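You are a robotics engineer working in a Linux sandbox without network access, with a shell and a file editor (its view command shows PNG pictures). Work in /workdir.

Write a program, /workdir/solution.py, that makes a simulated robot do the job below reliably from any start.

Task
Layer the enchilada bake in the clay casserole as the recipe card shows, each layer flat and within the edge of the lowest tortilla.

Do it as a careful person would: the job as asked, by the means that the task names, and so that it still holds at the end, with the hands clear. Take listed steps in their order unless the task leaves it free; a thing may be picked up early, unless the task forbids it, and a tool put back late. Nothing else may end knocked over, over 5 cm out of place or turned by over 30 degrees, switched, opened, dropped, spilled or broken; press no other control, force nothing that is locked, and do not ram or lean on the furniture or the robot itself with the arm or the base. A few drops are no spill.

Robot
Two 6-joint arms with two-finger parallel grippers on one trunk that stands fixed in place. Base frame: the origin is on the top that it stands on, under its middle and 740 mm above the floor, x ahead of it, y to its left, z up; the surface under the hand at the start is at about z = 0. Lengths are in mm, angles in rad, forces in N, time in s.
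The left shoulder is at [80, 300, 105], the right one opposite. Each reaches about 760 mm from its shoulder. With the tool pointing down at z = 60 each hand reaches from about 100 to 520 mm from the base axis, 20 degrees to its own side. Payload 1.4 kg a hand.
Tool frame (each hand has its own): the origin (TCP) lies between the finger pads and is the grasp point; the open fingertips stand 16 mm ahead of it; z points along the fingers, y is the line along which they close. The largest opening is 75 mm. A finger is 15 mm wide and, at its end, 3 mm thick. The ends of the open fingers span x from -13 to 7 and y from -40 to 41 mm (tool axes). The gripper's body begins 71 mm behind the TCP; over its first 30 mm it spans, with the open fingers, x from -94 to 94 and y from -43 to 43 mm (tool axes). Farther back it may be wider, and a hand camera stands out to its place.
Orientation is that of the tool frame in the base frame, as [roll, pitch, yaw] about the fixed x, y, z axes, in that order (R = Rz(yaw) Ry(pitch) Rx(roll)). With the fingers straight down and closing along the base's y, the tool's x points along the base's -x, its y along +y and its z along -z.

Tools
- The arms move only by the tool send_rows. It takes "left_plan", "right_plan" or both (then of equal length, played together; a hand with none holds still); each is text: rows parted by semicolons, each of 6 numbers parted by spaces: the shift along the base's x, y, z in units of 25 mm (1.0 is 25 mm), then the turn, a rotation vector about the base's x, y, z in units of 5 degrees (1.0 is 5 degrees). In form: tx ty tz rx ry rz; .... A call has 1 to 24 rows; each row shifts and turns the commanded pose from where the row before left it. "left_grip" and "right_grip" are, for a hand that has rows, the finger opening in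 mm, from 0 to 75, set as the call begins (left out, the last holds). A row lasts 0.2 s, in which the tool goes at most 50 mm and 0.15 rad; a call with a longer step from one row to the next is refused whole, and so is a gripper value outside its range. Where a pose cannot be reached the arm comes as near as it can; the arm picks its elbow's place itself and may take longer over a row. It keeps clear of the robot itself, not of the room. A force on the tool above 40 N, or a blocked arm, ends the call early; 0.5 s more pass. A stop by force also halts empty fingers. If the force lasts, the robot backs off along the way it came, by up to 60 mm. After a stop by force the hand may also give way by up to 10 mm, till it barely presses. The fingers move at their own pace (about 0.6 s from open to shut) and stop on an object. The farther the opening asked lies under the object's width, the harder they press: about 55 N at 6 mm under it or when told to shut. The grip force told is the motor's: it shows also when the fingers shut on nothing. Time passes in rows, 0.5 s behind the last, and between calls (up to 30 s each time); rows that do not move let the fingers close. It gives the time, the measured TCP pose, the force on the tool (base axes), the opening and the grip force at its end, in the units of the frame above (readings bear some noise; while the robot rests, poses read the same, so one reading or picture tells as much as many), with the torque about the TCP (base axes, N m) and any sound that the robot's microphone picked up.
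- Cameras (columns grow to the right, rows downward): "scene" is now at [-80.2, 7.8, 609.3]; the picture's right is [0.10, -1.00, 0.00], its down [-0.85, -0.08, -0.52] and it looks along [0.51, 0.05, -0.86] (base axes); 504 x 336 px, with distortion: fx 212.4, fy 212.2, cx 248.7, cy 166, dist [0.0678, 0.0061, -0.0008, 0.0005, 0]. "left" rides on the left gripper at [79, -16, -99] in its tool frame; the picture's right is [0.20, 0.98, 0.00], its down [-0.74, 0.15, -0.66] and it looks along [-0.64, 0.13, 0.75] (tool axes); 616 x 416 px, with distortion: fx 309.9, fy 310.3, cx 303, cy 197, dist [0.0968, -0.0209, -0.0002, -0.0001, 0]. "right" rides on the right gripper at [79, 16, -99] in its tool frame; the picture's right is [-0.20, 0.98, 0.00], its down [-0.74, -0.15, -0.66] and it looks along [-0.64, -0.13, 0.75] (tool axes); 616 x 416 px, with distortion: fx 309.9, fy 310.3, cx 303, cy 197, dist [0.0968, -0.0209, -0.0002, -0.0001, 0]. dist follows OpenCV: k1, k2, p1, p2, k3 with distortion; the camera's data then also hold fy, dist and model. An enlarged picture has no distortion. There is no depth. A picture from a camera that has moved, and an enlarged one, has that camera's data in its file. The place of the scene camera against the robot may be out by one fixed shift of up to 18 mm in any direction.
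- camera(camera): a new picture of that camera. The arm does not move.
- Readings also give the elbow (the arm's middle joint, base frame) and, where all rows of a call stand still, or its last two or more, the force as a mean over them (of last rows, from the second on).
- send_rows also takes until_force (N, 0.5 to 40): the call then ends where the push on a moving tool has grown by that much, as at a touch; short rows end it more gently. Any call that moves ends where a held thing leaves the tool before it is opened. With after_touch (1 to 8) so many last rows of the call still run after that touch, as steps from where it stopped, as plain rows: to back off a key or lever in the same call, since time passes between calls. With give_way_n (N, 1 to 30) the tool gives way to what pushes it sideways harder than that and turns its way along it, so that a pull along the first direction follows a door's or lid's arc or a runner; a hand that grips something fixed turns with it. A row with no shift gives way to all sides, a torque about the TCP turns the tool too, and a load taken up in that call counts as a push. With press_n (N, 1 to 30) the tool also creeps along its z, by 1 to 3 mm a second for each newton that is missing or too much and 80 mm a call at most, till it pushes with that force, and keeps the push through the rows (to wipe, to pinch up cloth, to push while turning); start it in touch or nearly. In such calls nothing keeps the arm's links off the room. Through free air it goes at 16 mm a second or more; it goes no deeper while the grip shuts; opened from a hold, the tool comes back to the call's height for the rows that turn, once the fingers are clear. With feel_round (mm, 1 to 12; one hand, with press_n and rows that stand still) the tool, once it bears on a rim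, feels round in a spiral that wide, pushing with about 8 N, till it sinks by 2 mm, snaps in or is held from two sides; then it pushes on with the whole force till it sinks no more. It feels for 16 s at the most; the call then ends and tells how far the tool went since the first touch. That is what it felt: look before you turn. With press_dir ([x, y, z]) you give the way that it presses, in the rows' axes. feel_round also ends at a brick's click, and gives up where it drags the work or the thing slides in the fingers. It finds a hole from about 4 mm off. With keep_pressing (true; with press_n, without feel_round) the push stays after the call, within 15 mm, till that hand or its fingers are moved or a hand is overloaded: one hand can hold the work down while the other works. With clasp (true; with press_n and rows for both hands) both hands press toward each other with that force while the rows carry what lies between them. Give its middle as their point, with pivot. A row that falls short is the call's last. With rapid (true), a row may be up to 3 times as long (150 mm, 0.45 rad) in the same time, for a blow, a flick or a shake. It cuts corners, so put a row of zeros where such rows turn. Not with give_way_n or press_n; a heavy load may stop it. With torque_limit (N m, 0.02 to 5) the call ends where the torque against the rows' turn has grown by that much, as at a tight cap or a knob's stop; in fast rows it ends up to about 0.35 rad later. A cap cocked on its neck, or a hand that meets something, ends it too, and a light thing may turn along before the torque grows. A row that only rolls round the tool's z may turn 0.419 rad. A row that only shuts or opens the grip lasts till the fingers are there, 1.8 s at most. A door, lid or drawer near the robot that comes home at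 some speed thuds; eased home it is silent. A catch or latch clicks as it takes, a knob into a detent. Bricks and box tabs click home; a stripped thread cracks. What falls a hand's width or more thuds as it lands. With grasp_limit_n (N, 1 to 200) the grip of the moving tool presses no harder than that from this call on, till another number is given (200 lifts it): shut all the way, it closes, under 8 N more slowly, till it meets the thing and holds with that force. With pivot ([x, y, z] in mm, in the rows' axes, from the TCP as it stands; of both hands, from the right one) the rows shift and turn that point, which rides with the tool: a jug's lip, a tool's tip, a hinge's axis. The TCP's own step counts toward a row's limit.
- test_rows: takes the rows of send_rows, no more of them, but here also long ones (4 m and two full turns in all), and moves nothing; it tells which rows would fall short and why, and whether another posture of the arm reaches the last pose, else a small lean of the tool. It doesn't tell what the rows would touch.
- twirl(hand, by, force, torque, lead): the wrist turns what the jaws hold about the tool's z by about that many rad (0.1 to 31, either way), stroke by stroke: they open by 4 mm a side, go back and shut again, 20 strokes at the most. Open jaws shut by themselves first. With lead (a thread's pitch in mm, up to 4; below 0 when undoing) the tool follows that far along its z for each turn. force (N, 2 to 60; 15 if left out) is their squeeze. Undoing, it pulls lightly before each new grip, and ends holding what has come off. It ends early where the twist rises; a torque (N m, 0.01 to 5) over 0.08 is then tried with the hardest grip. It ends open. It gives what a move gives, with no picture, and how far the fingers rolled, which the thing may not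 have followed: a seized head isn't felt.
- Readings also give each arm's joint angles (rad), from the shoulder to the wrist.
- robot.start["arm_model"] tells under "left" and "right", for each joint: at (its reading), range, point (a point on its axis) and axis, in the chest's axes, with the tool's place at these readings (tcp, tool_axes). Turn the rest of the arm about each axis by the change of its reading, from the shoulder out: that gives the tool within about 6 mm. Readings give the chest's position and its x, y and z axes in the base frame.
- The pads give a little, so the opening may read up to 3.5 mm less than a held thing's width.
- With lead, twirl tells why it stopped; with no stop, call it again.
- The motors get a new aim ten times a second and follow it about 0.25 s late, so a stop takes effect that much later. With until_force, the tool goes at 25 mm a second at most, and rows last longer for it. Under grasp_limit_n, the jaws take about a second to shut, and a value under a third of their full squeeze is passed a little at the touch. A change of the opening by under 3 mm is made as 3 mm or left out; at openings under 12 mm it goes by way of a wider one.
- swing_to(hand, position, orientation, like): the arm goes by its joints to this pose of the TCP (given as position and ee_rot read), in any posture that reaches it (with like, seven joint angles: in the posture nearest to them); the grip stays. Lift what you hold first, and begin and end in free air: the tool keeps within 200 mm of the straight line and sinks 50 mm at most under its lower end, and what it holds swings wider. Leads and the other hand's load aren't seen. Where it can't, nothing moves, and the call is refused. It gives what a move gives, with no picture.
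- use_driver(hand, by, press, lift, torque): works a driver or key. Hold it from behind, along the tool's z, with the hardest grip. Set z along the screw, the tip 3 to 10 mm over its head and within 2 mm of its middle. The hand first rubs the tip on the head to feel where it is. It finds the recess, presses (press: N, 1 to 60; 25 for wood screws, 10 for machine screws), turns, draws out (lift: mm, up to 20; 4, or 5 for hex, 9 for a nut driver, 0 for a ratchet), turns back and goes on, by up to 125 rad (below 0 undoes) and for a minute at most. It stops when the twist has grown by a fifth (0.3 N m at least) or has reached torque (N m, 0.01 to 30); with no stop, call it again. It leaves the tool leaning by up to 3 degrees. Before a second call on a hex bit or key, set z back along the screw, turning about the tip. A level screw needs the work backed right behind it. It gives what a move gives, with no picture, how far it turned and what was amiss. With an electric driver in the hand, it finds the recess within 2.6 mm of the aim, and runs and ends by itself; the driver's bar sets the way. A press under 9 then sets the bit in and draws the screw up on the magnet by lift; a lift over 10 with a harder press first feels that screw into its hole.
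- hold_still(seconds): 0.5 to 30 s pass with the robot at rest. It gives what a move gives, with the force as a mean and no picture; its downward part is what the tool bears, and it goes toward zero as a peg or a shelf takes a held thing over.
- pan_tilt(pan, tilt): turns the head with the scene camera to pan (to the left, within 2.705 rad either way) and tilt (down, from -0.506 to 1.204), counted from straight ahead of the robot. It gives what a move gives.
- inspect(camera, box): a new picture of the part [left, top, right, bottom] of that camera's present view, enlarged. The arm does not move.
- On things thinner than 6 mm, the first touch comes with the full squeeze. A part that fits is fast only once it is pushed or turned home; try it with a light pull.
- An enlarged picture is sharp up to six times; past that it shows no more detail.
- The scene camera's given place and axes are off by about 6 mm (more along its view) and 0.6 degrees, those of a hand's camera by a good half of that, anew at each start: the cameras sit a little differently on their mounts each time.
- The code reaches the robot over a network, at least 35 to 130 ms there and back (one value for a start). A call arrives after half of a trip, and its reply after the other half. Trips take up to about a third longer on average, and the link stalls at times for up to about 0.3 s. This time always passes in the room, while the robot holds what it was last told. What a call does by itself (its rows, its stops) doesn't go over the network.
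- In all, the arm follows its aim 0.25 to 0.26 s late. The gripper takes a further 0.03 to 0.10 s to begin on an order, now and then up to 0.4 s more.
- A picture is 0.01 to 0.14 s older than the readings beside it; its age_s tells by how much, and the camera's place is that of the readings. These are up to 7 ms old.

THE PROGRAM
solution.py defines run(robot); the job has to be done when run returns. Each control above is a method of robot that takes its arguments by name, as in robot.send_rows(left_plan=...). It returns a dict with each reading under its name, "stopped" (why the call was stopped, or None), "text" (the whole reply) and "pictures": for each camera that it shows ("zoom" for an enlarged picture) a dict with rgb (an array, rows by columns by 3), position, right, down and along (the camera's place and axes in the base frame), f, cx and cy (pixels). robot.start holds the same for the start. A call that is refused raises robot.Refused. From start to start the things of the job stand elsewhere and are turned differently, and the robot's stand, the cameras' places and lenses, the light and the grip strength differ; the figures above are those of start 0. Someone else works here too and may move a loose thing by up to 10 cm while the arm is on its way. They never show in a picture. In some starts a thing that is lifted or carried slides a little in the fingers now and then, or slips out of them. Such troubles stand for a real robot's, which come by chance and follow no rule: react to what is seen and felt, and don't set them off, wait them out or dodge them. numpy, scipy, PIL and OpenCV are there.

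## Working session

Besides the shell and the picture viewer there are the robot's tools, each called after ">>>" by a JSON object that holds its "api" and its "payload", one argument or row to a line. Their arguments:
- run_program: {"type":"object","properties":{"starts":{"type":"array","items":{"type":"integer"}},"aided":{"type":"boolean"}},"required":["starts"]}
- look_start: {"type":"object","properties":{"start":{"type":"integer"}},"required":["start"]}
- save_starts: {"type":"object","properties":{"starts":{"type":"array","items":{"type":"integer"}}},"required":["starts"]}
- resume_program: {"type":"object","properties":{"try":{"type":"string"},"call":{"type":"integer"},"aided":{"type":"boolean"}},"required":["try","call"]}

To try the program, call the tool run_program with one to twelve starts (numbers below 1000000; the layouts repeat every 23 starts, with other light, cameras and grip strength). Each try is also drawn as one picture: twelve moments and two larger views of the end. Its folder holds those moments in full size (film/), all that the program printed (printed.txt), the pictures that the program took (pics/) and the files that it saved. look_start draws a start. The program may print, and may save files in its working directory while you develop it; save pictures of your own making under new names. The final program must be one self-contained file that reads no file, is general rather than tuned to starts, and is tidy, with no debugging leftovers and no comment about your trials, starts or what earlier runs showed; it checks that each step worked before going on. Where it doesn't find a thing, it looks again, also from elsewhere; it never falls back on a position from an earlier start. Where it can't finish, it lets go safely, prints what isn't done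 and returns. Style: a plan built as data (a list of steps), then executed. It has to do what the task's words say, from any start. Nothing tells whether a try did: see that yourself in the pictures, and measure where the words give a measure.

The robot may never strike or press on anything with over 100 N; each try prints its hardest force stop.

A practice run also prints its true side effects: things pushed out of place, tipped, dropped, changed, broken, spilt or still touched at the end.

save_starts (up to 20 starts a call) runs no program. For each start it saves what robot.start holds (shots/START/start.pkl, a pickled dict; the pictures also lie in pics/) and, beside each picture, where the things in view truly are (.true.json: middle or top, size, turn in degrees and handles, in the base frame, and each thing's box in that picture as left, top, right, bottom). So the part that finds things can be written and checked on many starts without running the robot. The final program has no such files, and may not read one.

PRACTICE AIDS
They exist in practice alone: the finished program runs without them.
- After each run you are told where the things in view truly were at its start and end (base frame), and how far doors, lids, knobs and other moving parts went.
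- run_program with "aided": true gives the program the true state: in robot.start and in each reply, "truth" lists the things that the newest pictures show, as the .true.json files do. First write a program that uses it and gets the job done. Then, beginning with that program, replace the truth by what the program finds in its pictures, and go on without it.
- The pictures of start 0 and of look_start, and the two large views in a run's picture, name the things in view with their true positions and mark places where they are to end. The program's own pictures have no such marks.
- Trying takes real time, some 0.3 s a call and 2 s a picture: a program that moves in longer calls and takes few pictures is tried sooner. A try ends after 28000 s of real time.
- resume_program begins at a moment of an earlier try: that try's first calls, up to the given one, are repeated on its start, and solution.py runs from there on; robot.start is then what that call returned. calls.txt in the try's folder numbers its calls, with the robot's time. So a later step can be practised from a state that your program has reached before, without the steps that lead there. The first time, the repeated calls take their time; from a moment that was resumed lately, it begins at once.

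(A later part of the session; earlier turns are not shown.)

```bash
cd /workdir && cat src/p7*.py
```

```text
# ------------------------------------------------------------------------------------- the job

RECIPE = [(TORTILLA, 1), (CHEESE, 1), (MUSHROOM, 3), (TORTILLA, 1), (CHEESE, 1), (ONION, 3),
          (TORTILLA, 1), (CHEESE, 1), (JALAPENO, 3)]
SEARCH_FIRST = np.array([460.0, -300.0, 0.0])
TRIES = 12

# Stances for looking round, in degrees: the turn toward the other arm, the pitch and the roll.
ROLLS = [(0, 72, roll) for roll in (0, 55, 110, -55, -110)]
GLANCES = [[(45, 78, 0), (35, 52, 0), (10, 52, 0), (-25, 62, 0)],
           [(55, 66, 40), (25, 62, -40), (-5, 46, 40), (-20, 70, -40)]]


@dataclass
class Held:
    """What a hand holds, how, the poses by which it was lifted, and the thing's turn from the hand's heading."""
    arm: Arm
    kind: Kind
    hold: Hold
    lift: list
    turn: float = 0.0


class Cook:
    """Keeps track of the table and the stack, and carries out the steps."""

    def __init__(self, robot):
        self.arms = [Arm(robot, name) for name in SIDES]
        self.room = Room(self.arms)
        self.busy = self.held = self.spot_heading = None
        self.off_centre, self.height = np.zeros(3), DISH_FLOOR
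        self.laid, self.slipped = [], False  # where the top layer's pieces lie, from the stack's middle
        self.slat_headings = {}
        self.tried, self.views = [], []  # both within the present step

    # Getting about

    def go(self, arm, goal, opening=None, load=None, pace=34):
        """Brings an arm to these joint angles, after the other one has made way."""
        if arm is not self.busy:
            self.busy = None
            for other in self.arms:
                if other is not arm:
                    self.rest(other)
            self.busy = arm
        arm.swing(route(arm, self.room, goal, max(arm.opening, opening or 0), load), pace, grip=opening)

    def rest(self, arm):
        arm.swing(route(arm, self.room, resting(arm, self.room), arm.opening), 34)

    def view(self, arm, points, distance):
        """A shot of some points, unlike the last ones of that place, with the fingers shut so that they hide little."""
        centre = points.mean(0)
        earlier = [joints for other, there, joints in self.views if other is arm and norm(there - centre) < 70]
        joints = viewpoint(arm, self.room, points, distance, earlier[-4:])
        self.views.append((arm, centre, joints))
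        self.go(arm, joints, 0)
        return arm.look()

    def glance(self, arm, stances, opening):
        shots = []
        for turn, pitch, roll in stances:
            joints = stance(arm, -arm.side * np.radians(turn), 225, 195, pitch)
            joints[5] = np.radians(roll)
            arm.swing([joints], 36, grip=opening)
            shots.append(arm.look())
        return shots

    # Finding things

    def places(self, *kinds):
        """Where either arm has seen things of these kinds, each thing once."""
        places = []
        for arm in self.arms:
            places += [place for place in map(arm.model.centre, arm.model.known(*kinds))
                       if all(norm(place - other) > 1.2 * kinds[0].radius for other in places)]
        return places

    def forget(self, kind, place):
        for arm in self.arms:
            if landmark := arm.model.nearest(kind, place, 1.3 * kind.radius):
                arm.model.drop(landmark)

    def miss(self, kind, place):
        """Notes that a thing has gone from a place, and is likely to be near it."""
        self.forget(kind, place)
        self.room.looks[norm((TABLE - place)[..., :2]) < 125] = -1

    def survey(self):
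        """Calibrates both arms, and finds the casserole, the sheets, the card and the walls."""
        views, room = [], self.room
        for first, stances in zip((True, False), GLANCES):
            for arm in self.arms:
                model, shots = arm.model, []
                if first:
                    shots = self.glance(arm, ROLLS, 75)
                    model.fit_fingers(shots, arm.opening)
                    shots = [Shot(shot.rgb, shot.joints, model.free_view(arm.opening)) for shot in shots]
                shots += self.glance(arm, stances, 0)
                for shot in 2 * shots:
                    model.move_on(shot.joints)
                    spot_rounds(model, shot, rough=True)
                views += [(model, shot) for shot in shots]
            room.dish, room.card = next(iter(self.places(DISH)), None), None
            room.card, clearness = find_card(views, room)
            if room.dish is not None and clearness > 0.25:
                break
        else:
            raise Trouble("the casserole or the recipe card is not to be seen")
        right = [view for view in views if view[0].side < 0]
        room.right_wall = -350 - find_wall(right, room, vector(150, -350, 0), vector(650, -350, 0), vector(0, -1, 0))[0]
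        room.back_wall = 500 + find_wall(right, room, vector(500, room.right_wall + 20, 0),
                                         vector(500, room.right_wall + 400, 0), vector(1, 0, 0))[0]
        room.racks = [(place, kind.radius + 24) for kind in SHEETS for place in self.places(kind)]

    def search(self, kind):
        """Looks over the least seen parts of the table till a thing of this kind is known."""
        room = self.room
        reach = np.array([norm(TABLE - arm.base) + 30 * arm.side for arm in self.arms])
        likely = room.open_table(TABLE, TABLE + 200 * UP) & (room.distance(TABLE) > 15) & (reach.min(0) > 200)
        likely = likely * np.interp(reach.min(0), [620, 700], [1, 0]) * np.interp(TABLE[..., X], [100, 350], [0.1, 1])
        for _ in range(24):
            if self.places(kind):
                return
            hint = np.mean([*self.places(*TOPPINGS), SEARCH_FIRST], 0)
            need = likely * (0.04**room.looks + 0.04 * 0.6**room.looks) * np.exp(-norm(TABLE - hint) / 200)
            cell = np.unravel_index((need * gaussian_filter(need, 3)).argmax(), need.shape)
            arm, near = self.arms[reach[:, cell[0], cell[1]].argmin()], norm(TABLE - TABLE[cell]) < 110
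            points = TABLE[near & (need > 0.15 * need[cell])]
            room.looks += 0.5 * (norm(TABLE - TABLE[cell]) < 50)
            with suppress(NoRoom):
                shot = self.view(arm, np.r_[points, ring(TABLE[cell], 25, 8)], 240)
                spot_rounds(arm.model, shot)
                spot_toppings(arm.model, shot, room, TABLE[cell], 240)
                overdue = kind in TOPPINGS and not self.places(kind) and (self.tried or len(self.views) > 8)
                if lump := overdue and find_lump(arm.model, shot, room, TABLE[cell], 200):
                    self.examine(arm, kind, at_height(lump[0], TOPPING_THICKNESS))
        raise Trouble(f"no {kind.name} is to be seen")

    def choose(self, kind):
        """The thing of this kind to fetch next, and the arm for it, which is shown the casserole if need be.

        A sheet close to a shoulder is held steeply and may turn in the fingers, so it serves as the lowest.
        """
        def cost(arm, place):
            reach, to_dish = norm((place - arm.base)[:2]), norm((self.room.dish - arm.base)[:2])
            failed = sum(other is arm and norm(there - place) < 30 for other, there in self.tried)
            astray = any(m.lie and m.lie.on_stack and norm(arm.model.centre(m) - place) < 22
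                         for m in arm.model.known(kind))
            return (abs(reach - (150 if self.height == DISH_FLOOR else 340)) + 3 * max(reach - 540, 0)
                    + 6 * max(to_dish - 520, 0) + 400 * failed - 900 * astray
                    + 25 * (arm is not self.busy))

        self.search(kind)
        arm, place = min(product(self.arms, self.places(kind)), key=lambda pair: cost(*pair))
        self.tried.append((arm, place))
        if not any(dish.support > 0.45 for dish in arm.model.known(DISH)):
            self.find_dish(arm)
        return arm, place

    def find_dish(self, arm):
        """Has the arm look at the casserole till it knows where that stands."""
        for distance in (270, 270, 330, 330):
            shot = self.view(arm, ring(self.room.dish, DISH.radius, 20), distance)
            if self.sight_dish(arm, shot):
                return shot
        raise Trouble("the casserole is not where it was")

    def sight_dish(self, arm, shot):
        """Whether the shot shows the casserole; notes where."""
        spot_rounds(arm.model, shot)
        dishes = sorted(arm.model.known(DISH), key=lambda dish: dish.support)
        for dish in dishes[:-1]:
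            arm.model.drop(dish)
        if dishes:
            place = arm.model.centre(dishes[-1])
            if norm(place - self.room.dish) > 30:
                self.forget(DISH, self.room.dish)
            self.room.dish = place
        return bool(dishes) and dishes[-1].support > 0.45

    def stack(self, arm):
        """The middle of the stack's top, as this arm sees it."""
        dishes = arm.model.known(DISH)
        return at_height((arm.model.centre(dishes[0]) if dishes else self.room.dish) + self.off_centre, self.height)

    # Holding

    def check_hold(self):
        arm = self.held.arm
        if arm.opening < self.held.kind.thickness / 3 or arm.squeeze < 1:
            raise Slipped(f"the {self.held.kind.name} has slipped from the fingers")

    def bring(self, pose, pace):
        """Carries what is held to a pose over the stack, and tells by how much a new look there shifts the stack."""
        arm = self.held.arm
        aimed = self.stack(arm)
        self.go(arm, arm.model.joints(pose), load=hanging(self.held.kind), pace=pace)
        self.check_hold()
        self.sight_dish(arm, arm.look())
        if norm(self.stack(arm) - aimed) > 25:
            raise Trouble("the casserole has been moved")
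        return self.stack(arm) - aimed

    def put_back(self):
        """Sets down whatever is still held, where it was taken from."""
        if self.held:
            arm, lift = self.held.arm, self.held.lift
            self.go(arm, arm.model.joints(lift[-1]), load=hanging(self.held.kind), pace=20)
            arm.glide(*raised(np.array(lift[::-1]), 3), pace=9)
            arm.grip(arm.opening + 12)
            self.held = None
            arm.glide(lift[0] @ shift([0, 0, -40]), pace=10)

    def feel_after_slip(self):
        """Finds out whether a thing that has slipped is gone; one that hangs askew is put back, to be taken anew."""
        arm, kind = self.held.arm, self.held.kind
        arm.grip(0)
        if arm.opening > kind.thickness / 3:
            self.put_back()
        self.held = None
        self.miss(kind, arm.tip)

    def release(self, opening, spot):
        self.check_hold()
        self.held.arm.grip(opening)
        self.held = None
        self.laid.append(spot)

    # Sheets

    def take_sheet(self, kind):
        arm, place = self.choose(kind)
        model, shots = arm.model, []
        for _ in range(2):
            shots.append(self.view(arm, ring(place, kind.radius + 35, 20), 250))
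            spot_rounds(model, shots[-1])
        sheet = model.nearest(kind, place, 45)
        if sheet is None:
            self.miss(kind, place)
            raise Trouble(f"the {kind.name} is not where it was")
        row, about = self.places(kind), self.slat_headings.get(kind)
        if kind is CHEESE and len(row) > 1:
            about = bearing(row[1] - row[0]) + np.pi / 2
        slats = find_slats(model, shots, sheet, about)
        hold = choose_edge(arm, self.room, sheet, slats, self.stack(arm))

        self.go(arm, model.joints(hold.pose(model.centre(sheet), -SLIDE_UNDER, 20, 28)), hold.opening)
        arm.glide(hold.pose(model.centre(sheet), -SLIDE_UNDER, out=26), pace=10)
        if sheet in follow_rounds(model, arm.look()):
            raise Trouble(f"the {kind.name} has been moved")
        centre = model.centre(sheet)
        arm.creep(hold.pose(centre, -SLIDE_UNDER, out=16), tries=2)
        arm.glide(hold.pose(centre, -SLIDE_UNDER), hold.pose(centre), pace=5)
        arm.settle(hold.pose(centre), 2, 1)
        arm.grip(0, grasp_limit_n=SHEET_FORCE)
        model.loosen(sheet, 4)
        follow_rounds(model, arm.look())
        offset = (arm.tip - model.centre(sheet)) @ spin(Z, hold.heading)[:3, :3]
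        self.forget(kind, centre)
        if not SHEET_THICKNESS / 3 < arm.opening < SLAT_WIDTH / 2:
            arm.grip(hold.opening)
            arm.glide(hold.pose(centre, -SLIDE_UNDER, out=26), pace=8)
            self.miss(kind, centre)
            raise Trouble(f"the fingers missed the {kind.name}")
        self.slat_headings[kind] = slats[0]
        lift = [hold.pose(centre), *peeling(arm, self.room, kind, hold, centre)]
        self.held = Held(arm, kind, replace(hold, offset=at_height(offset - vector(SHEET_SPRING, 0, 0), 9)), lift)
        arm.glide(*lift[1:], pace=12)

    def lay_sheet(self, kind):
        arm = self.held.arm
        hold = choose_trailing(arm, self.room, kind, self.held.hold, self.stack(arm))[0]
        self.bring(trailing(kind, hold, self.stack(arm))[0], 20)
        arm.glide(*trailing(kind, hold, self.stack(arm))[1:-1], pace=9)
        follow_rounds(arm.model, arm.look())
        stack = self.stack(arm)
        arm.creep(hold.pose(stack), tries=2)
        self.release(12, np.zeros(3))
        arm.glide(hold.pose(stack, out=27), hold.pose(stack, up=50, out=34), pace=10)

    def sight_sheet(self, kind, shot):
        """Notes whether the sheet lies on top; the lowest one sets the middle for all the others."""
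        model, stack = self.busy.model, self.stack(self.busy)
        if not sheet_on_top(model, shot, kind, self.room.dish, stack):
            return
        self.laid = [np.zeros(3)]
        if self.height == DISH_FLOOR:
            sheet = model.add(replace(kind, tint=(0, 1, 0)), stack + SHEET_THICKNESS * UP)
            model.fit_rounds(shot, [sheet], (28, 20, 12, 6, 3))
            if sheet.support > 0.5:
                self.off_centre += at_height(model.centre(sheet) - self.stack(self.busy), 0)
            model.drop(sheet)

    # Toppings

    def tip_over(self, arm, foot, across):
        above, before, *stroke = choose_sweep(arm, self.room, foot, across)
        self.go(arm, arm.model.joints(above), 0)
        arm.creep(before, within=2.5)
        arm.glide(*stroke, pace=6)

    def examine(self, arm, kind, place):
        """The topping that a close look shows at a place, if any; what stands on edge there is tipped over first."""
        model, room = arm.model, self.room
        for _ in range(3):
            shot = self.view(arm, ring(place, 45, 12), 190)
            follow_rounds(model, shot)
            spot_toppings(model, shot, room, place, 140)
            if room.in_dish(place):
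                self.sight_toppings(kind, shot)
            topping = model.nearest(kind, place, 40)
            if topping or not (lump := find_lump(model, shot, room, place, 45)):
                return topping
            self.tip_over(arm, *lump)

    def take_topping(self, kind):
        arm, place = self.choose(kind)
        model, room = arm.model, self.room
        topping = self.examine(arm, kind, place)
        if topping is None:
            self.miss(kind, place)
            raise Trouble(f"the {kind.name} is not where it was")
        if room.distance(place) < 150:
            room.card = find_card([(model, shot) for shot in arm.shots], room)[0]
        laid = [self.stack(arm) + spot + TOPPING_THICKNESS * UP for spot in self.laid]
        hold, place = choose_pinch(arm, room, topping, laid), model.centre(topping)
        self.go(arm, model.joints(hold.above(place, ABOVE_TOPPING)), min(hold.opening, 75))
        if not follow_topping(model, arm.look(), topping):
            self.miss(kind, place)
            raise Trouble(f"the {kind.name} has been moved")
        centre = model.centre(topping)
        arm.creep(hold.above(centre, 16), 10, within=2.5, tries=2)
        arm.creep(hold.pose(centre), 4, within=1.8, tries=4, lower=2)
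        arm.grip(0, grasp_limit_n=PINCH_FORCE)
        self.forget(kind, centre)
        if arm.opening < 1.4 * TOPPING_THICKNESS:
            self.miss(kind, centre)
            if arm.opening > TOPPING_THICKNESS / 2 and not room.in_dish(centre):  # it stands on edge between them
                self.back_off()
                self.tip_over(arm, centre - TOPPING_THICKNESS * UP, hold.heading + np.pi / 2)
            raise Trouble(f"the fingers missed the {kind.name}")
        lift = [hold.pose(centre), hold.above(centre, ABOVE_TOPPING)]
        hold = as_if_level(replace(hold, opening=arm.opening + 12), topping, arm.tip - centre)
        self.held = Held(arm, kind, hold, lift, topping.yaw - hold.heading)
        arm.glide(lift[1], pace=12, grip=arm.opening - PINCH_PLAY)

    def lay_topping(self, kind):
        arm, room, options = self.held.arm, self.room, []
        if self.spot_heading is None:
            self.spot_heading = bearing(arm.base - room.dish)
        for spot in free_spots(self.spot_heading, self.laid):
            face = self.stack(arm) + spot + TOPPING_THICKNESS * UP
            outward = bearing(spot) - self.held.turn
            with suppress(NoRoom):
                options.append((*choose_setting(arm, room, kind, self.held.hold, face, outward), spot, face))
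        if not options:
            raise NoRoom(f"there is no room to set the {kind.name} down")
        hold, _, spot, face = min(options, key=lambda option: option[1])
        face = face + self.bring(hold.pose(face, up=ABOVE_STACK), 26)
        arm.glide(hold.pose(face), pace=9)
        arm.settle(hold.pose(face), 4, 1)
        self.release(hold.opening, spot)
        arm.glide(hold.pose(face, up=ABOVE_STACK), pace=12)

    def sight_toppings(self, kind, shot):
        """Notes the toppings that lie on the stack; one that reaches over its edge is to be fetched again."""
        model, stack = self.busy.model, self.stack(self.busy)
        for sighting in sight_on_cheese(model, shot, self.room, kind, stack):
            spot = at_height(sighting.centre - stack, 0)
            reach = norm((sighting.points() - stack)[:, :2]).max()
            if reach > TORTILLA.radius + 1 or model.nearest(kind, sighting.centre, 22):
                spot_stray(model, shot, sighting, stack)
            elif all(norm(spot - other) > 22 for other in self.laid):
                self.laid.append(spot)

    # Layers

    def sight_layer(self, kind, count):
        """Looks at the stack, and then closely at its sides, till that many pieces of the top layer are known."""
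        arm, sight = self.busy, self.sight_sheet if kind in SHEETS else self.sight_toppings
        for side in [None, None, *ring(np.zeros(3), 55, 4)]:
            if len(self.laid) + sum(map(self.room.in_dish, self.places(kind))) >= count:
                break
            if side is None:
                sight(kind, self.find_dish(arm))
                continue
            with suppress(NoRoom):
                shot = self.view(arm, ring(self.stack(arm) + side, 25, 12), 200)
                follow_rounds(arm.model, shot)
                sight(kind, shot)
        self.slipped = False

    def add_piece(self, kind, count):
        """Adds a piece to the top layer, unless that has come to this count by a drop."""
        if self.slipped:
            if self.held:
                self.feel_after_slip()
            self.sight_layer(kind, count)
        if len(self.laid) < count:
            take, lay = (self.take_sheet, self.lay_sheet) if kind in SHEETS else (self.take_topping, self.lay_topping)
            if not self.held:
                take(kind)
            lay(kind)

    def check_layer(self, kind, count):
        """Counts the top layer's pieces anew, and makes up for a missing topping."""
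        if not self.held:
            self.laid = []
            self.sight_layer(kind, count)
        seen = len(self.laid)
        if seen < count:
            if kind in TOPPINGS:
                self.add_piece(kind, count)
            raise Trouble(f"{seen} of {count} showed on the stack")
        self.height += kind.thickness
        self.laid = []

    # Troubles and the end

    def back_off(self):
        """Lifts the working hand clear after a step has gone wrong."""
        arm = self.busy
        if arm is None:
            return
        if not self.held and arm.opening < 1.4 * TOPPING_THICKNESS:
            arm.grip(arm.opening + 14)
        for height in (50, 25, 10):
            poses = shift(height * (UP - np.outer([0, 0.4, 0.8], level(bearing(arm.tip - arm.base))))) @ arm.pose
            usable = joint_room(arm.model.joints(poses)) > 0.01
            if usable.any() and arm.tip[Z] < 80:
                arm.glide(poses[usable.argmax()], pace=10)
                return

    def attempt(self, step):
        """Whether the step worked, after some tries if need be."""
        for _ in range(TRIES):
            try:
                step.action(self, *step.arguments)
                self.tried, self.views = [], []
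                return True
            except (Trouble, ValueError) as trouble:  # a fit to a poor picture may have no solution
                print(f"{step.words}: {trouble}")
                self.slipped |= isinstance(trouble, Slipped)
                with suppress(Trouble):
                    self.back_off()
        return False

    def clear_hands(self):
        for arm in self.arms:
            self.rest(arm)


@dataclass
class Step:
    words: str
    action: object
    arguments: tuple = ()


def make_plan():
    plan = [Step("look over the table", Cook.survey)]
    for layer, (kind, count) in enumerate(RECIPE, 1):
        for piece in range(1, count + 1):
            plan.append(Step(f"layer {layer}, {kind.name} {piece} of {count}", Cook.add_piece, (kind, piece)))
        plan.append(Step(f"check layer {layer}", Cook.check_layer, (kind, count)))
    return plan


LEAVING = [Step("let go", Cook.put_back), Step("take the hands away", Cook.clear_hands)]


def run(robot):
    cook, plan = Cook(robot), make_plan()
    while plan and cook.attempt(plan[0]):
        plan.pop(0)
    plan += [step for step in LEAVING if not cook.attempt(step)]
    print("Not done: " + "; ".join(step.words for step in plan) if plan else "The bake is layered.")
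```

```bash
cd /workdir && cat src/p3*.py src/p4*.py
```

```text
# -------------------------------------------------------------------------------------- motion

class Stopped(Trouble):
    """A move ended early."""


class NoRoom(Trouble):
    """A move can't be planned."""


class Slipped(Trouble):
    """What the fingers held is gone, or has moved in them."""


def eased(count):
    """Shares of a move, row by row, that begin and end gently."""
    t = np.arange(1, count + 1) / count
    return t - 0.6 * np.sin(2 * np.pi * t) / (2 * np.pi)


def pose_step(a, b):
    """The shift and the turn from one pose to the next, in the base's axes."""
    turn = Rotation.from_matrix(b[:3, :3] @ a[:3, :3].T).as_rotvec()
    return place_of(b) - place_of(a), turn


def between(a, b, shares):
    move, turn = pose_step(a, b)
    return np.array([make_pose(place_of(a) + share * move, Rotation.from_rotvec(share * turn).as_matrix() @ a[:3, :3])
                     for share in shares])


class Arm:
    """Moves one arm to true poses, making up for its errors and its joints' friction."""

    FRICTION = np.array([0.005, 0.012, 0.011, 0.008, 0.008, 0.007])
    LEVER = np.array([350, 400, 350, 240, 170, 45])

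    def __init__(self, robot, name):
        self.robot, self.name, self.side = robot, name, SIDES[name]
        self.base = arm_base(self.side)
        self.read(robot.start)
        self.aim, self.shots = self.joints, []
        self.lags = np.array([-self.FRICTION, self.FRICTION])
        self.model = Calibration(self.side, self.joints, robot.start["pictures"][name])

    def read(self, reply):
        axes = Rotation.from_euler("xyz", reply[f"{self.name}_ee_rot"]).as_matrix()
        self.joints = solve_joints(self.side, make_pose(reply[f"{self.name}_position"], axes))
        if np.isnan(self.joints).any():
            self.joints = np.delete(reply[f"{self.name}_joint angles"], 2)
        self.opening = float(reply[f"{self.name}_gripper_width"])
        self.squeeze = float(reply[f"{self.name}_gripper_force"])

    @property
    def pose(self):
        return self.model.tool(self.joints)

    @property
    def tip(self):
        return tip_of(self.pose)

    def send(self, aims, grip=None, **options):
        aims = np.clip(aims, JOINT_RANGE[:, 0] + 0.004, JOINT_RANGE[:, 1] - 0.004)
        poses = tool_pose(self.side, np.r_[[self.aim], aims])
        rows = []
        for a, b in zip(poses, poses[1:]):
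            move, turn = pose_step(a, b)
            parts = int(max(norm(move) / 48, norm(turn) / 0.145)) + 1
            rows += [" ".join(f"{v:.4f}" for v in np.r_[move / 25, np.degrees(turn) / 5] / parts)] * parts
        if grip is not None:
            options[f"{self.name}_grip"] = float(grip)
        for first in range(0, len(rows), 24):
            options[f"{self.name}_plan"] = ";".join(rows[first:first + 24])
            try:
                reply = self.robot.send_rows(**options)
            except self.robot.Refused as refusal:
                self.aim = self.joints
                raise Stopped(refusal) from refusal
            self.read(reply)
            if reply["stopped"]:
                self.aim = self.joints
                raise (Slipped if "left the tool" in reply["stopped"] else Stopped)(reply["stopped"])
            if "out of reach" in reply["text"]:
                self.aim = self.joints
                raise Stopped(f"the {self.name} arm fell short")
        self.aim = aims[-1]

    def friction(self):
        """The joints' mean lag behind their aims, and what friction adds to it either way."""
        return self.lags.mean(0), np.maximum((self.lags[1] - self.lags[0]) / 2, self.FRICTION / 2)

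    def follow(self, path, **options):
        """Goes through these joint angles, a row each, aiming past them by the friction."""
        if np.isnan(path).any():
            raise Trouble(f"the {self.name} arm does not reach there")
        mean, friction = self.friction()
        load = np.clip((self.aim - self.joints - mean) / friction, -1, 1)
        aims = []
        for q, step in zip(path, np.diff(np.r_[[self.joints], path], axis=0)):
            load = np.clip(load + step / 0.0015, -1, 1)
            aims.append(q + mean + load * friction)
        self.send(np.array(aims), **options)

    def glide(self, *poses, pace=15.0, pause=0, **options):
        """Goes in straight lines through the poses, at about pace mm a row, and pauses for some rows."""
        corners = [self.pose, *poses]
        lengths = [max(norm(move), 200 * norm(turn), 1e-6) for move, turn in map(pose_step, corners, corners[1:])]
        ends = np.cumsum(lengths)
        way = []
        for gone in eased(int(ends[-1] // pace) + 1) * ends[-1]:
            leg = min(np.searchsorted(ends, gone), len(poses) - 1)
            way.extend(between(corners[leg], corners[leg + 1], [1 - (ends[leg] - gone) / lengths[leg]]))
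        self.follow(self.model.joints(np.array(way + pause * way[-1:])), **options)

    def joint_path(self, start, end, pace):
        change = end - start
        fine = tool_pose(self.side, np.linspace(start, end, 20))
        length = norm(np.diff(place_of(fine), axis=0)).sum()
        turn = sum(norm(pose_step(a, b)[1]) for a, b in zip(fine, fine[1:]))
        count = int(max(length / pace, max(turn, abs(change).max()) * 280 / pace)) + 1
        return start + eased(count)[:, None] * change

    def swing(self, stations, pace=28.0, **options):
        """Goes by its joints through the stations, in free air, and learns how far they lag."""
        stations = [self.joints, *stations]
        self.follow(np.concatenate([self.joint_path(a, b, pace) for a, b in zip(stations, stations[1:])]), **options)
        moved = np.outer([-1, 1], stations[-1] - stations[-2]) > 0.08
        self.lags += 0.25 * moved * np.clip(self.aim - self.joints - self.lags, -0.012, 0.012)

    def settle(self, pose, within=1.5, tries=3, lower=0.0):
        """Nudges the joints that friction has left short of the pose; the tips may stay that much lower."""
        goal = self.model.joints(pose)
        mean, friction = self.friction()
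        for _ in range(tries):
            off = self.tip - tip_of(pose)
            if norm(off - np.clip(off[Z], -lower, 0) * UP) < within:
                return
            short = goal - self.joints
            way = np.sign(short)
            push = np.clip((self.aim - self.joints - mean) * way, 0.9 * friction, 2.2 * friction)
            nudge = (abs(short) * self.LEVER > 0.45 * within) * (goal + mean + way * push - self.aim)
            self.send(self.aim + np.outer([0.5, 1, 1, 1], nudge))

    def creep(self, pose, pace=6.0, **leeway):
        self.glide(pose, pace=pace, pause=1)
        self.settle(pose, **leeway)

    def grip(self, opening, **options):
        self.send([self.aim] * 2, grip=opening, **options)

    def look(self):
        self.send([self.aim])
        picture = self.robot.camera(camera=self.name)["pictures"][self.name]
        self.model.move_on(self.joints)
        self.shots = self.shots[-29:] + [Shot(picture["rgb"], self.joints, self.model.free_view(self.opening))]
        return self.shots[-1]


# -------------------------------------------------------------------------------------- seeing

TABLE = vector(np.arange(60, 760, 20)[:, None], np.arange(-860, 861, 20), TOPPING_THICKNESS)


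@dataclass(eq=False)
class Sighting:
    kind: Kind
    centre: np.ndarray
    pixel: np.ndarray
    yaw: float
    score: float
    lie: Lie = None

    def points(self):
        return carry(shift(self.centre) @ spin(Z, self.yaw), self.kind.points())


class TopView:
    """A shot redrawn on a plane: for each cell its place and its colour, and whether it is seen."""

    def __init__(self, model, shot, centre, half, step, flattest=0.35, slope=(0, 0, 0)):
        self.model, self.shot, self.camera, self.step = model, shot, model.camera(shot.joints), step
        self.eye = place_of(self.camera)
        cells = np.arange(-(half // step), half // step + 1) * step
        x, y = cells[:, None], cells[None, :]
        self.places = centre + vector(x, y, x * slope[X] + y * slope[Y])
        pixels = np.clip(model.project(self.camera, self.places), -9, 9999).astype(np.float32)
        rays = self.eye - self.places
        self.seen = lookup(shot.free, pixels) & (rays[..., Z] > flattest * norm(rays))
        self.rgb = cv2.remap(np.float32(shot.rgb), pixels, None, cv2.INTER_LINEAR)

    def channel(self, tint):
        return tinted(self.rgb, tint)

    def disc(self, radius):
        return cv2.getStructuringElement(cv2.MORPH_ELLIPSE, (2 * int(radius / self.step) + 1,) * 2)

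    def shows_well(self, points, margin=22):
        """Which of the points are seen from near and from above, with all that lies round them."""
        rays = self.eye - self.places
        well = np.uint8(self.seen & (norm(rays) < 380) & (rays[..., Z] > 0.6 * norm(rays)))
        well = cv2.erode(well, self.disc(margin), borderType=cv2.BORDER_CONSTANT, borderValue=0)
        return lookup(well > 0, (points - self.places[0, 0])[..., 1::-1] / self.step)

    def smoothed(self, image, blur):
        seen = np.float32(self.seen)
        total, weight = (cv2.GaussianBlur(part, (0, 0), blur / self.step) for part in (image * seen, seen))
        return total / (weight + 1e-6)

    def slopes(self, tint, blur, faint):
        """The way in which the tint grows at each cell; about 1 long at any edge that is more than faint."""
        image = self.channel(tint)
        detail = self.smoothed(image, blur) - self.smoothed(image, 4 * blur)
        slopes = np.array(np.gradient(detail)) * 3.5 * blur / self.step
        return np.float32(slopes * self.seen / (maximum_filter(np.hypot(*slopes), 3) + faint))

    def match(self, slopes, covers, size, yaw, fewest):
        """For each cell, how well the edges about it fit the shape; less where under that share of it shows."""
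        half = int(size / self.step) + 4
        fine = (np.arange(-3 * half - 1, 3 * half + 2) / 3) * self.step
        x, y = fine[:, None], fine[None, :]
        shape = np.float32(covers(x * np.cos(yaw) + y * np.sin(yaw), y * np.cos(yaw) - x * np.sin(yaw)))
        edges = np.array(np.gradient(cv2.GaussianBlur(shape, (0, 0), 1.8)[1::3, 1::3]))
        fit, shown = (sum(cv2.filter2D(image, -1, kernel, borderType=cv2.BORDER_CONSTANT) for image, kernel in pairs)
                      for pairs in (zip(slopes, edges), [(np.float32(self.seen), np.hypot(*edges))]))
        return fit / np.maximum(shown, fewest * np.hypot(*edges).sum())

    def greenness(self, kind):
        """For each cell, how much of what lies about it is as green as this kind of thing."""
        green = np.uint8(self.seen & (self.channel(GREEN) > self.shot.plain_green + kind.greener[0]))
        green = cv2.morphologyEx(cv2.medianBlur(green, 3), cv2.MORPH_CLOSE, self.disc(0.7 * kind.radius))
        blur = 0.55 * kind.radius / self.step
        return cv2.GaussianBlur(np.float32(green), (0, 0), blur, borderType=cv2.BORDER_CONSTANT)

    def find(self, kind, least, fewest=0.8, yaws=None):
        """The things of this kind that show here, the clearest first."""
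        if yaws is None or not kind.face:
            yaws = np.radians(np.arange(0, 360, 12)) if kind.face else [0.0]
        if kind is JALAPENO:
            scores = self.greenness(kind)[None]
        else:
            slopes = self.slopes(kind.tint, 0.9 * self.step, 0.25 if kind in SHEETS else 0.08)
            scores = np.array([self.match(slopes, kind.covers, kind.radius, yaw, fewest) for yaw in yaws])
        score = scores.max(0)
        peaks = (score > least) & (score == maximum_filter(score, int(kind.radius / self.step) * 2 + 1))
        sightings = []
        for i, j in np.argwhere(peaks[1:-1, 1:-1]) + 1:
            turn = scores[:, i, j].argmax()
            between_cells = vector(summit(*scores[turn, i - 1:i + 2, j]), summit(*scores[turn, i, j - 1:j + 2]), 0)
            centre = self.places[i, j] + self.step * between_cells
            sightings.append(Sighting(kind, centre, self.model.project(self.camera, centre[None])[0],
                                      yaws[turn], score[i, j]))
        return sorted(sightings, key=lambda sighting: -sighting.score)


def summit(before, at, after):
    """Where the parabola through three evenly spaced values peaks, counted from the middle one."""
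    return float(np.clip((after - before) / (4 * at - 2 * before - 2 * after + 1e-9), -0.5, 0.5))


def tints_at(model, shot, tint, points):
    """The tint in which a shot shows these points; NaN where it doesn't show them."""
    pixels = model.project(model.camera(shot.joints), points) + 0.5
    index = np.clip(pixels, 0, model.lens.size - 1).astype(int)
    return np.where(lookup(shot.free, pixels), tinted(shot.rgb[index[..., 1], index[..., 0]], tint), np.nan)


def ring_tint(model, shot, tint, centre, radius, percentile=50):
    values = tints_at(model, shot, tint, ring(centre, radius, 36))
    return np.nanpercentile(values, percentile) if np.isfinite(values).any() else np.nan


def looks_right(model, shot, sighting):
    """Whether a sighting has the hue of its kind; a jalapeno ring is found by its hue in the first place."""
    low, high = sighting.kind.greener
    green = ring_tint(model, shot, GREEN, sighting.centre, 35 if sighting.kind in SHEETS else 7)
    return sighting.kind == JALAPENO or low < green - shot.plain_green < high


def share_shown(model, shot, landmark, flattest=0.4):
    """How much of a landmark's outline the shot should show."""
    camera, outline = model.camera(shot.joints), landmark.outline(model.state)
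    rays = place_of(camera) - outline
    return (lookup(shot.free, model.project(camera, outline)) & (rays[:, Z] > flattest * norm(rays))).mean()


def follow_rounds(model, shot):
    """Fits the round things that should be in view; gives those that turn out not to be there."""
    shares = {landmark: share_shown(model, shot, landmark) for landmark in model.known(*ROUNDS)}
    shown = [landmark for landmark in shares if shares[landmark] > 0.2]
    before = model.state, model.covariance
    model.fit_rounds(shot, shown)
    missed = [landmark for landmark in shown if landmark.support < 0.35]
    if missed:
        model.state, model.covariance = before
        model.fit_rounds(shot, [landmark for landmark in shown if landmark not in missed])
    return [landmark for landmark in missed if shares[landmark] > 0.5]


def sight_rounds(model, shot):
    """The casserole and the sheets that a shot shows, the clearest first."""
    eye = place_of(model.camera(shot.joints))
    high = TopView(model, shot, at_height(eye, DISH.height), 500, 6, 0.4)
    low = TopView(model, shot, at_height(eye, TORTILLA.height), 480, 4, 0.4)
    dishes = [s for s in high.find(DISH, 0.36, 0.6)
              if ring_tint(model, shot, RED, s.centre, DISH.radius - RIM_WIDTH / 2) > 0.44]
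    sheets = [s for kind in SHEETS for s in low.find(kind, 0.28, 0.6)
              if ring_tint(model, shot, RED, s.centre, 0.8 * kind.radius) < 0.55 and looks_right(model, shot, s)]
< truncated lines 311-328 >
...         continue
        before = model.state, model.covariance
        landmark = model.add(kind, centre)
        model.fit_rounds(shot, [landmark], (16, 8, 4, 3))
        if landmark.support < (0.55 if kind is DISH else 0.7):
            model.drop(landmark)
            model.state, model.covariance = before


def fine_lines(model, shot, centre):
    """How clearly thin dark lines show about a place, such as an onion's rings."""
    lines = cv2.morphologyEx(shot.channel((0.4, 0.4, 0.2)), cv2.MORPH_BLACKHAT, np.ones((5, 5), np.uint8))
    points = np.concatenate([ring(centre, radius, 24) for radius in (2, 4, 6, 8)])
    return np.percentile(map_coordinates(lines, model.project(model.camera(shot.joints), points).T[::-1], order=0), 90)


def convinces(model, shot, sighting):
    """Whether a sighting is enough to believe in a new topping; most faces are paler than what lies round them."""
    kind, centre = sighting.kind, sighting.centre
    if not kind.face:
        return sighting.score > 0.42
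    paler = ring_tint(model, shot, PALE, centre, 7, 60) - ring_tint(model, shot, PALE, centre, kind.radius + 8, 80)
    if kind is ONION and paler > -0.12 and fine_lines(model, shot, centre) > 0.05:
        return True
    return paler > 0.04 and sighting.score > (0.44 if kind is ONION else 0.35)


def find_slate(model, shot, centre, radius):
    """The dark slate about a place, as a corner: for both edges, the heading into it and how far off they run."""
    around = np.concatenate([ring(np.zeros(3), radius + out, 48) for out in (4, 9, 14, 20, 26)])
    slate = np.nan_to_num(np.sign(0.28 - tints_at(model, shot, WARM, centre + around)))
    if (slate > 0).sum() < 8:
        return np.zeros(2), np.full(2, 99.0)
    headings, edges = np.radians(np.arange(0, 360, 3)), np.arange(-56.0, 50)
    beyond = np.float32(1 + np.tanh(((level(headings) @ around.T)[:, None] - edges[:, None]) / 2))
    score = (beyond * np.float32(slate)) @ np.roll(beyond, -30, 0).transpose(0, 2, 1)
    turn, *offs = np.unravel_index(score.argmax(), score.shape)
    headings = headings[turn] + np.array([0, np.pi / 2])
    to_eye = place_of(model.camera(shot.joints)) - centre
    return headings, edges[offs] + SLATE_HEIGHT * np.maximum(-level(headings) @ to_eye / to_eye[Z], 0)


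def find_lie(model, shot, sighting):
    """How a topping lies: on the table, on the slate, or leaning on the slate's edge."""
    kind = sighting.kind
    headings, edges = find_slate(model, shot, at_height(sighting.centre, SLATE_HEIGHT), kind.radius)
    uphill, edge = headings[edges.argmax()], edges.max()
    if edges.min() > 0:
        uphill, edge = bearing(edges @ level(headings)), norm(edges)
    along = (sighting.points() - sighting.centre) @ level(uphill)
    if edge < along.mean() + 1.5:
        return Lie(uphill, edge, 0.0, TOPPING_THICKNESS + SLATE_HEIGHT)
    tilts = np.radians(np.arange(40, 5, -1))
    reaches = SLATE_HEIGHT / np.tan(tilts) + TOPPING_THICKNESS * np.sin(tilts) + along.min() * np.cos(tilts)
    tilt = np.interp(edge, reaches, tilts)
    tilt *= SLATE_HEIGHT / np.sin(tilt) < np.ptp(along) + 1
    return Lie(uphill, edge, tilt, TOPPING_THICKNESS * np.cos(tilt) - along.min() * np.sin(tilt))


def set_on(model, shot, sighting, lie):
    """The sighting, moved to the middle of the topping's face if it lies like that."""
    depth = 0 if sighting.kind.face else TOPPING_THICKNESS / 2 * lie.normal
    centre = model.locate(shot, sighting.pixel, (lie.height * UP - depth)[Z]) + depth
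    return replace(sighting, centre=centre, lie=lie)


def face_pixel(model, shot, sighting):
    return model.project(model.camera(shot.joints), sighting.centre[None])[0]


def sight_toppings(model, shot, room, centre, half):
    """The toppings that a shot shows about a place, each at the height of what it lies on."""
    view = TopView(model, shot, at_height(centre, TOPPING_THICKNESS + SLATE_HEIGHT / 2), half, 1.5, 0.3)
    view.seen &= room.open_table(view.places, view.eye)
    sightings = []
    for sighting in sorted((s for kind in TOPPINGS for s in view.find(kind, 0.29)), key=lambda s: -s.score):
        if (looks_right(model, shot, sighting) and all(norm(s.centre - sighting.centre) > 22 for s in sightings)
                and (sighting.score > 0.33 or convinces(model, shot, sighting))):
            for _ in range(2):
                sighting = set_on(model, shot, sighting, find_lie(model, shot, sighting))
            sightings.append(sighting)
    return view, sightings


def spot_toppings(model, shot, room, centre, half):
    """Brings the toppings' landmarks about a place up to date with a shot."""
    view, sightings = sight_toppings(model, shot, room, centre, half)
    room.looks += view.shows_well(TABLE)
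    seen = {}
    for landmark in model.known(*TOPPINGS):
        place = model.centre(landmark)
        same = next((s for s in sightings if s.kind is landmark.kind and norm((s.centre - place)[:2]) < 22), None)
        if view.shows_well(place) and not (same and abs(same.lie.height - landmark.lie.height) < 2.5):
            model.drop(landmark)
            landmark = same and model.add(same.kind, same.centre, 1.0)
        if same:
            sightings.remove(same)
            seen[landmark] = same
    for sighting in sightings:
        ray = view.eye - sighting.centre
        if ray[Z] > 0.45 * norm(ray) and room.distance(sighting.centre) > 10 and convinces(model, shot, sighting):
            seen[model.add(sighting.kind, sighting.centre, 1.0)] = sighting
    for landmark, sighting in seen.items():
        if landmark.lie is None or view.shows_well(sighting.centre):
            landmark.yaw, landmark.lie = sighting.yaw, sighting.lie
    if seen:
        model.fit_points(shot, list(seen), [face_pixel(model, shot, sighting) for sighting in seen.values()], 2.0)


def follow_topping(model, shot, topping):
    """Fits a known topping in a close and slanting shot; False where the shot shows that it has gone."""
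    kind, centre, lie = topping.kind, model.centre(topping), topping.lie
    view = TopView(model, shot, centre, 60, 1.5, 0.15, lie.slope * bool(kind.face))
    for sighting in view.find(kind, 0.17 if lie.on_stack else 0.27, yaws=topping.yaw + np.radians([-12, 0, 12])):
        if norm(sighting.centre - centre) < 24 and looks_right(model, shot, sighting):
            pixel = sighting.pixel if kind.face else face_pixel(model, shot, set_on(model, shot, sighting, lie))
            model.fit_points(shot, [topping], [pixel], 3.0)
            return True
    ray = view.eye - centre
    return min(ray @ lie.normal, ray[Z]) < 0.35 * norm(ray)


def find_lump(model, shot, room, centre, within):
    """The clearest spot about a place that differs from all round it and is no known topping, if there is one.

    That may be a slice standing on edge. Gives its foot, and the heading across it.
    """
    view = TopView(model, shot, at_height(centre, 18), within + 36, 2, 0.55)
    view.seen &= ~room.hides(view.places, view.eye) & (room.distance(view.places) > 8)
    for topping in model.known(*TOPPINGS):
        view.seen &= norm((view.places - model.centre(topping))[..., :2]) > topping.kind.radius + 9
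    around = view.disc(34) - np.pad(view.disc(30), 2)
    images = np.array([view.smoothed(view.channel(tint), 2.5) for tint in (PALE, RED)])
    scores = np.array([image - cv2.dilate(np.where(view.seen, image, -9), around) for image in images])
    scores *= (cv2.erode(np.uint8(view.seen & room.open_table(view.places, view.eye)), view.disc(8))
               * (cv2.filter2D(np.float32(view.seen), -1, around / around.sum()) > 0.55)
               * (norm((view.places - centre)[..., :2]) < within))
    best, *cell = np.unravel_index(scores.argmax(), scores.shape)
    if scores.max() < 0.15:
        return None
    near = view.seen & (norm(view.places - view.places[tuple(cell)]) < 24)
    middle = np.average(view.places[near], 0, np.maximum(scores[best], 0)[near])
    slopes = np.array(np.gradient(images[best]))[:, near]
    on_slate = find_slate(model, shot, at_height(middle, SLATE_HEIGHT), 20)[1].max() < 0
    return at_height(middle, on_slate * SLATE_HEIGHT), bearing(np.linalg.eigh(slopes @ slopes.T)[1][:, 1])


def sheet_on_top(model, shot, kind, dish, stack):
    """Whether the stack's top has the colour of this kind of sheet, judged against the casserole's rim."""
    rim = ring_tint(model, shot, RED, dish, DISH.radius - RIM_WIDTH / 2)
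    top = np.median([ring_tint(model, shot, RED, stack, radius) for radius in (12, 22, 32, 42)])
    return 0.1 < rim - top < 0.38 if kind is TORTILLA else rim - top > 0.32


def sight_on_cheese(model, shot, room, kind, stack):
    """The toppings of a kind that lie in the casserole, where they are bluer or darker than the cheese."""
    top = stack + TOPPING_THICKNESS * UP
    kind = replace(kind, tint=(0, -2, 2.5) if kind.face else (-1, 0, 0))
    cheese = min(ring_tint(model, shot, BLUE, top, radius, 25) for radius in (10, 25, 40))
    view, sightings = TopView(model, shot, top, 120, 1.5), []
    view.seen &= ~room.hides(view.places, view.eye)
    for sighting in view.find(kind, 0.31 if kind == MUSHROOM else 0.39):
        if kind.face:
            bluer = ring_tint(model, shot, BLUE, sighting.centre, 7) - cheese
            right = bluer > 0.09 and looks_right(model, shot, sighting)
        else:
            right = ring_tint(model, shot, GREEN, sighting.centre, 11.5, 70) > shot.plain_green + kind.greener[0]
        if right and room.in_dish(sighting.centre) and all(norm(s.centre - sighting.centre) > 22 for s in sightings):
            sightings.append(sighting)
    return sightings


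def lie_at_edge(face, stack):
    """How a topping lies at the stack's edge: level on the stack or on the floor, and hanging outward in between."""
    underside = face[Z] - TOPPING_THICKNESS
    tilt = np.clip(min(stack[Z] - underside, underside - DISH_FLOOR) / 25, 0, 0.5)
    return Lie(bearing(stack - face), -np.inf, tilt, face[Z], max(underside + 2, DISH_FLOOR))


def spot_stray(model, shot, sighting, stack):
    """Brings up to date the landmark of a topping at the stack's edge, whose height only a second view tells."""
    drop = stack[Z] - DISH_FLOOR
    guess = model.locate(shot, sighting.pixel, stack[Z] + TOPPING_THICKNESS - drop / 2)
    stray = model.nearest(sighting.kind, guess, 26) or model.add(sighting.kind, guess, 1 + drop / 3)
    stray.yaw, stray.lie = sighting.yaw, lie_at_edge(model.centre(stray), stack)
    follow_topping(model, shot, stray)
    stray.lie = lie_at_edge(model.centre(stray), stack)


def find_slats(model, shots, landmark, about=None):
    """The heading of the slats under a sheet, and how far to the left of its middle a gap runs."""
    centre, pitch = model.centre(landmark), SLAT_PITCH[landmark.kind]
    headings = np.radians(np.arange(-90, 90, 0.5))
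    across = level(headings + np.pi / 2)[:, :2].T
    waves = np.array([1, 2, 3]) * 2j * np.pi / pitch
    echoes = aligned = 0
    for shot in shots:
        view = TopView(model, shot, at_height(centre, SLAT_HEIGHT), 122, 1.5, 0.5)
        slopes = np.array(np.gradient(2 * view.smoothed(view.channel(BRIGHT), 1.2)))
        slopes *= view.seen / (maximum_filter(np.hypot(*slopes), 7) + 0.1)
        usable = (np.hypot(*slopes) > 0.2) & (norm(view.places - centre) < 122)
        for sheet in model.known(*SHEETS):
            usable &= norm(view.places - model.centre(sheet)) > sheet.kind.radius + 5
        top, slopes = view.places[usable], slopes[:, usable].T
        foot = top + (top - view.eye) * SLAT_HEIGHT / (view.eye[Z] - SLAT_HEIGHT)
        top, foot = ((points - centre)[:, :2] @ across for points in (top, foot))
        rise = slopes @ across
        slat = np.where(rise > 0, np.minimum(top, foot) - SLAT_WIDTH / 2, np.maximum(top, foot) + SLAT_WIDTH / 2)
        weight = rise**16 / norm(slopes)[:, None]**12
        echoes = echoes + np.array([(weight * np.exp(wave * slat)).sum(0) for wave in waves])
        aligned = aligned + weight.sum(0)
    gaps = np.arange(-pitch / 2, pitch / 2, 0.25)
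    score = (echoes.T @ np.exp(-np.outer(waves, gaps + pitch / 2))).real
    square = (aligned[:180] + aligned[180:]).argmax()
    merit = score.max(1) if about is None else abs(np.cos(headings - about))
    best = max(square, square + 180, key=lambda i: merit[i])
    return headings[best], gaps[score[best].argmax()]


def contrast(views, room, tint, inner, *outers):
    """For each row of points, how steadily the tint is higher at the inner ones than at all the outer ones."""
    votes = []
    for model, shot in views:
        values = tints_at(model, shot, tint, np.array([inner, *outers]))
        vote = np.tanh((values[0] - np.maximum(values[1], np.fmax.reduce(values[1:]))) / 0.12)
        eye = place_of(model.camera(shot.joints))
        votes.append(np.where((norm(inner - eye) > 750) | room.hides(inner, eye) | room.in_dish(inner), np.nan, vote))
    votes = np.concatenate(votes, -1)
    return np.nansum(votes, -1) / (np.isfinite(votes).sum(-1) + inner.shape[-2])


def find_card(views, room):
    """The pose of the middle of the recipe card's lower edge, from its border and its nine round pictures."""
    def border(inset):
        side, upright = CARD_WIDTH / 2 - inset, np.linspace(12, 200, 8)
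        return np.r_[vector(0, side, upright), vector(0, -side, upright), vector(0, np.linspace(-200, 200, 14), inset)]

    def pictures(radius):
        column, row, angle = grid([106, -29, -163], [60, 147, 235], np.radians(np.arange(0, 360, 60)))
        return vector(0, column + radius * np.cos(angle), row + radius * np.sin(angle))

    best, sweeps = np.array([550.0, 0.0, 0.0]), [(12, (18, 36, 0), 9), (6, (3, 3, 4), 6), (2, (3, 4, 3), 4)]
    if room.card is not None:
        best, sweeps = at_height(place_of(room.card), bearing(room.card[:3, X])), sweeps[1:]
    room = replace(room, card=None)
    for step, counts, margin in sweeps:
        options = best + np.transpose(grid(*(np.arange(-n, n + 1) for n in counts))) * step * np.array([1, 1, 0.004])
        poses = shift(at_height(options, 0)) @ spin(Z, options[:, 2])
        faces = poses @ spin(Y, CARD_LEAN)
        score = contrast(views, room, PALE, carry(faces, border(margin)), carry(faces, border(-margin)))
        score += 2 * contrast(views, room, WARM, *(carry(faces, pictures(33 + out)) for out in (-margin, margin)))
        best = options[score.argmax()]
    return poses[score.argmax()], score.max() / 3


def find_wall(views, room, start, end, outward):
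    """How far outward from the line between two points the wooden top ends, and how clear that is."""
    distances = np.arange(0, 650, 3.0)
    lines = np.linspace(start, end, 30) + distances[:, None, None] * outward
    score = contrast(views, room, WARM, *(lines + beyond * outward for beyond in (-9, 9, 60, 150, 280)))
    score = np.convolve(score, np.ones(5) / 5, "same")
    return distances[score.argmax()], score.max()
```

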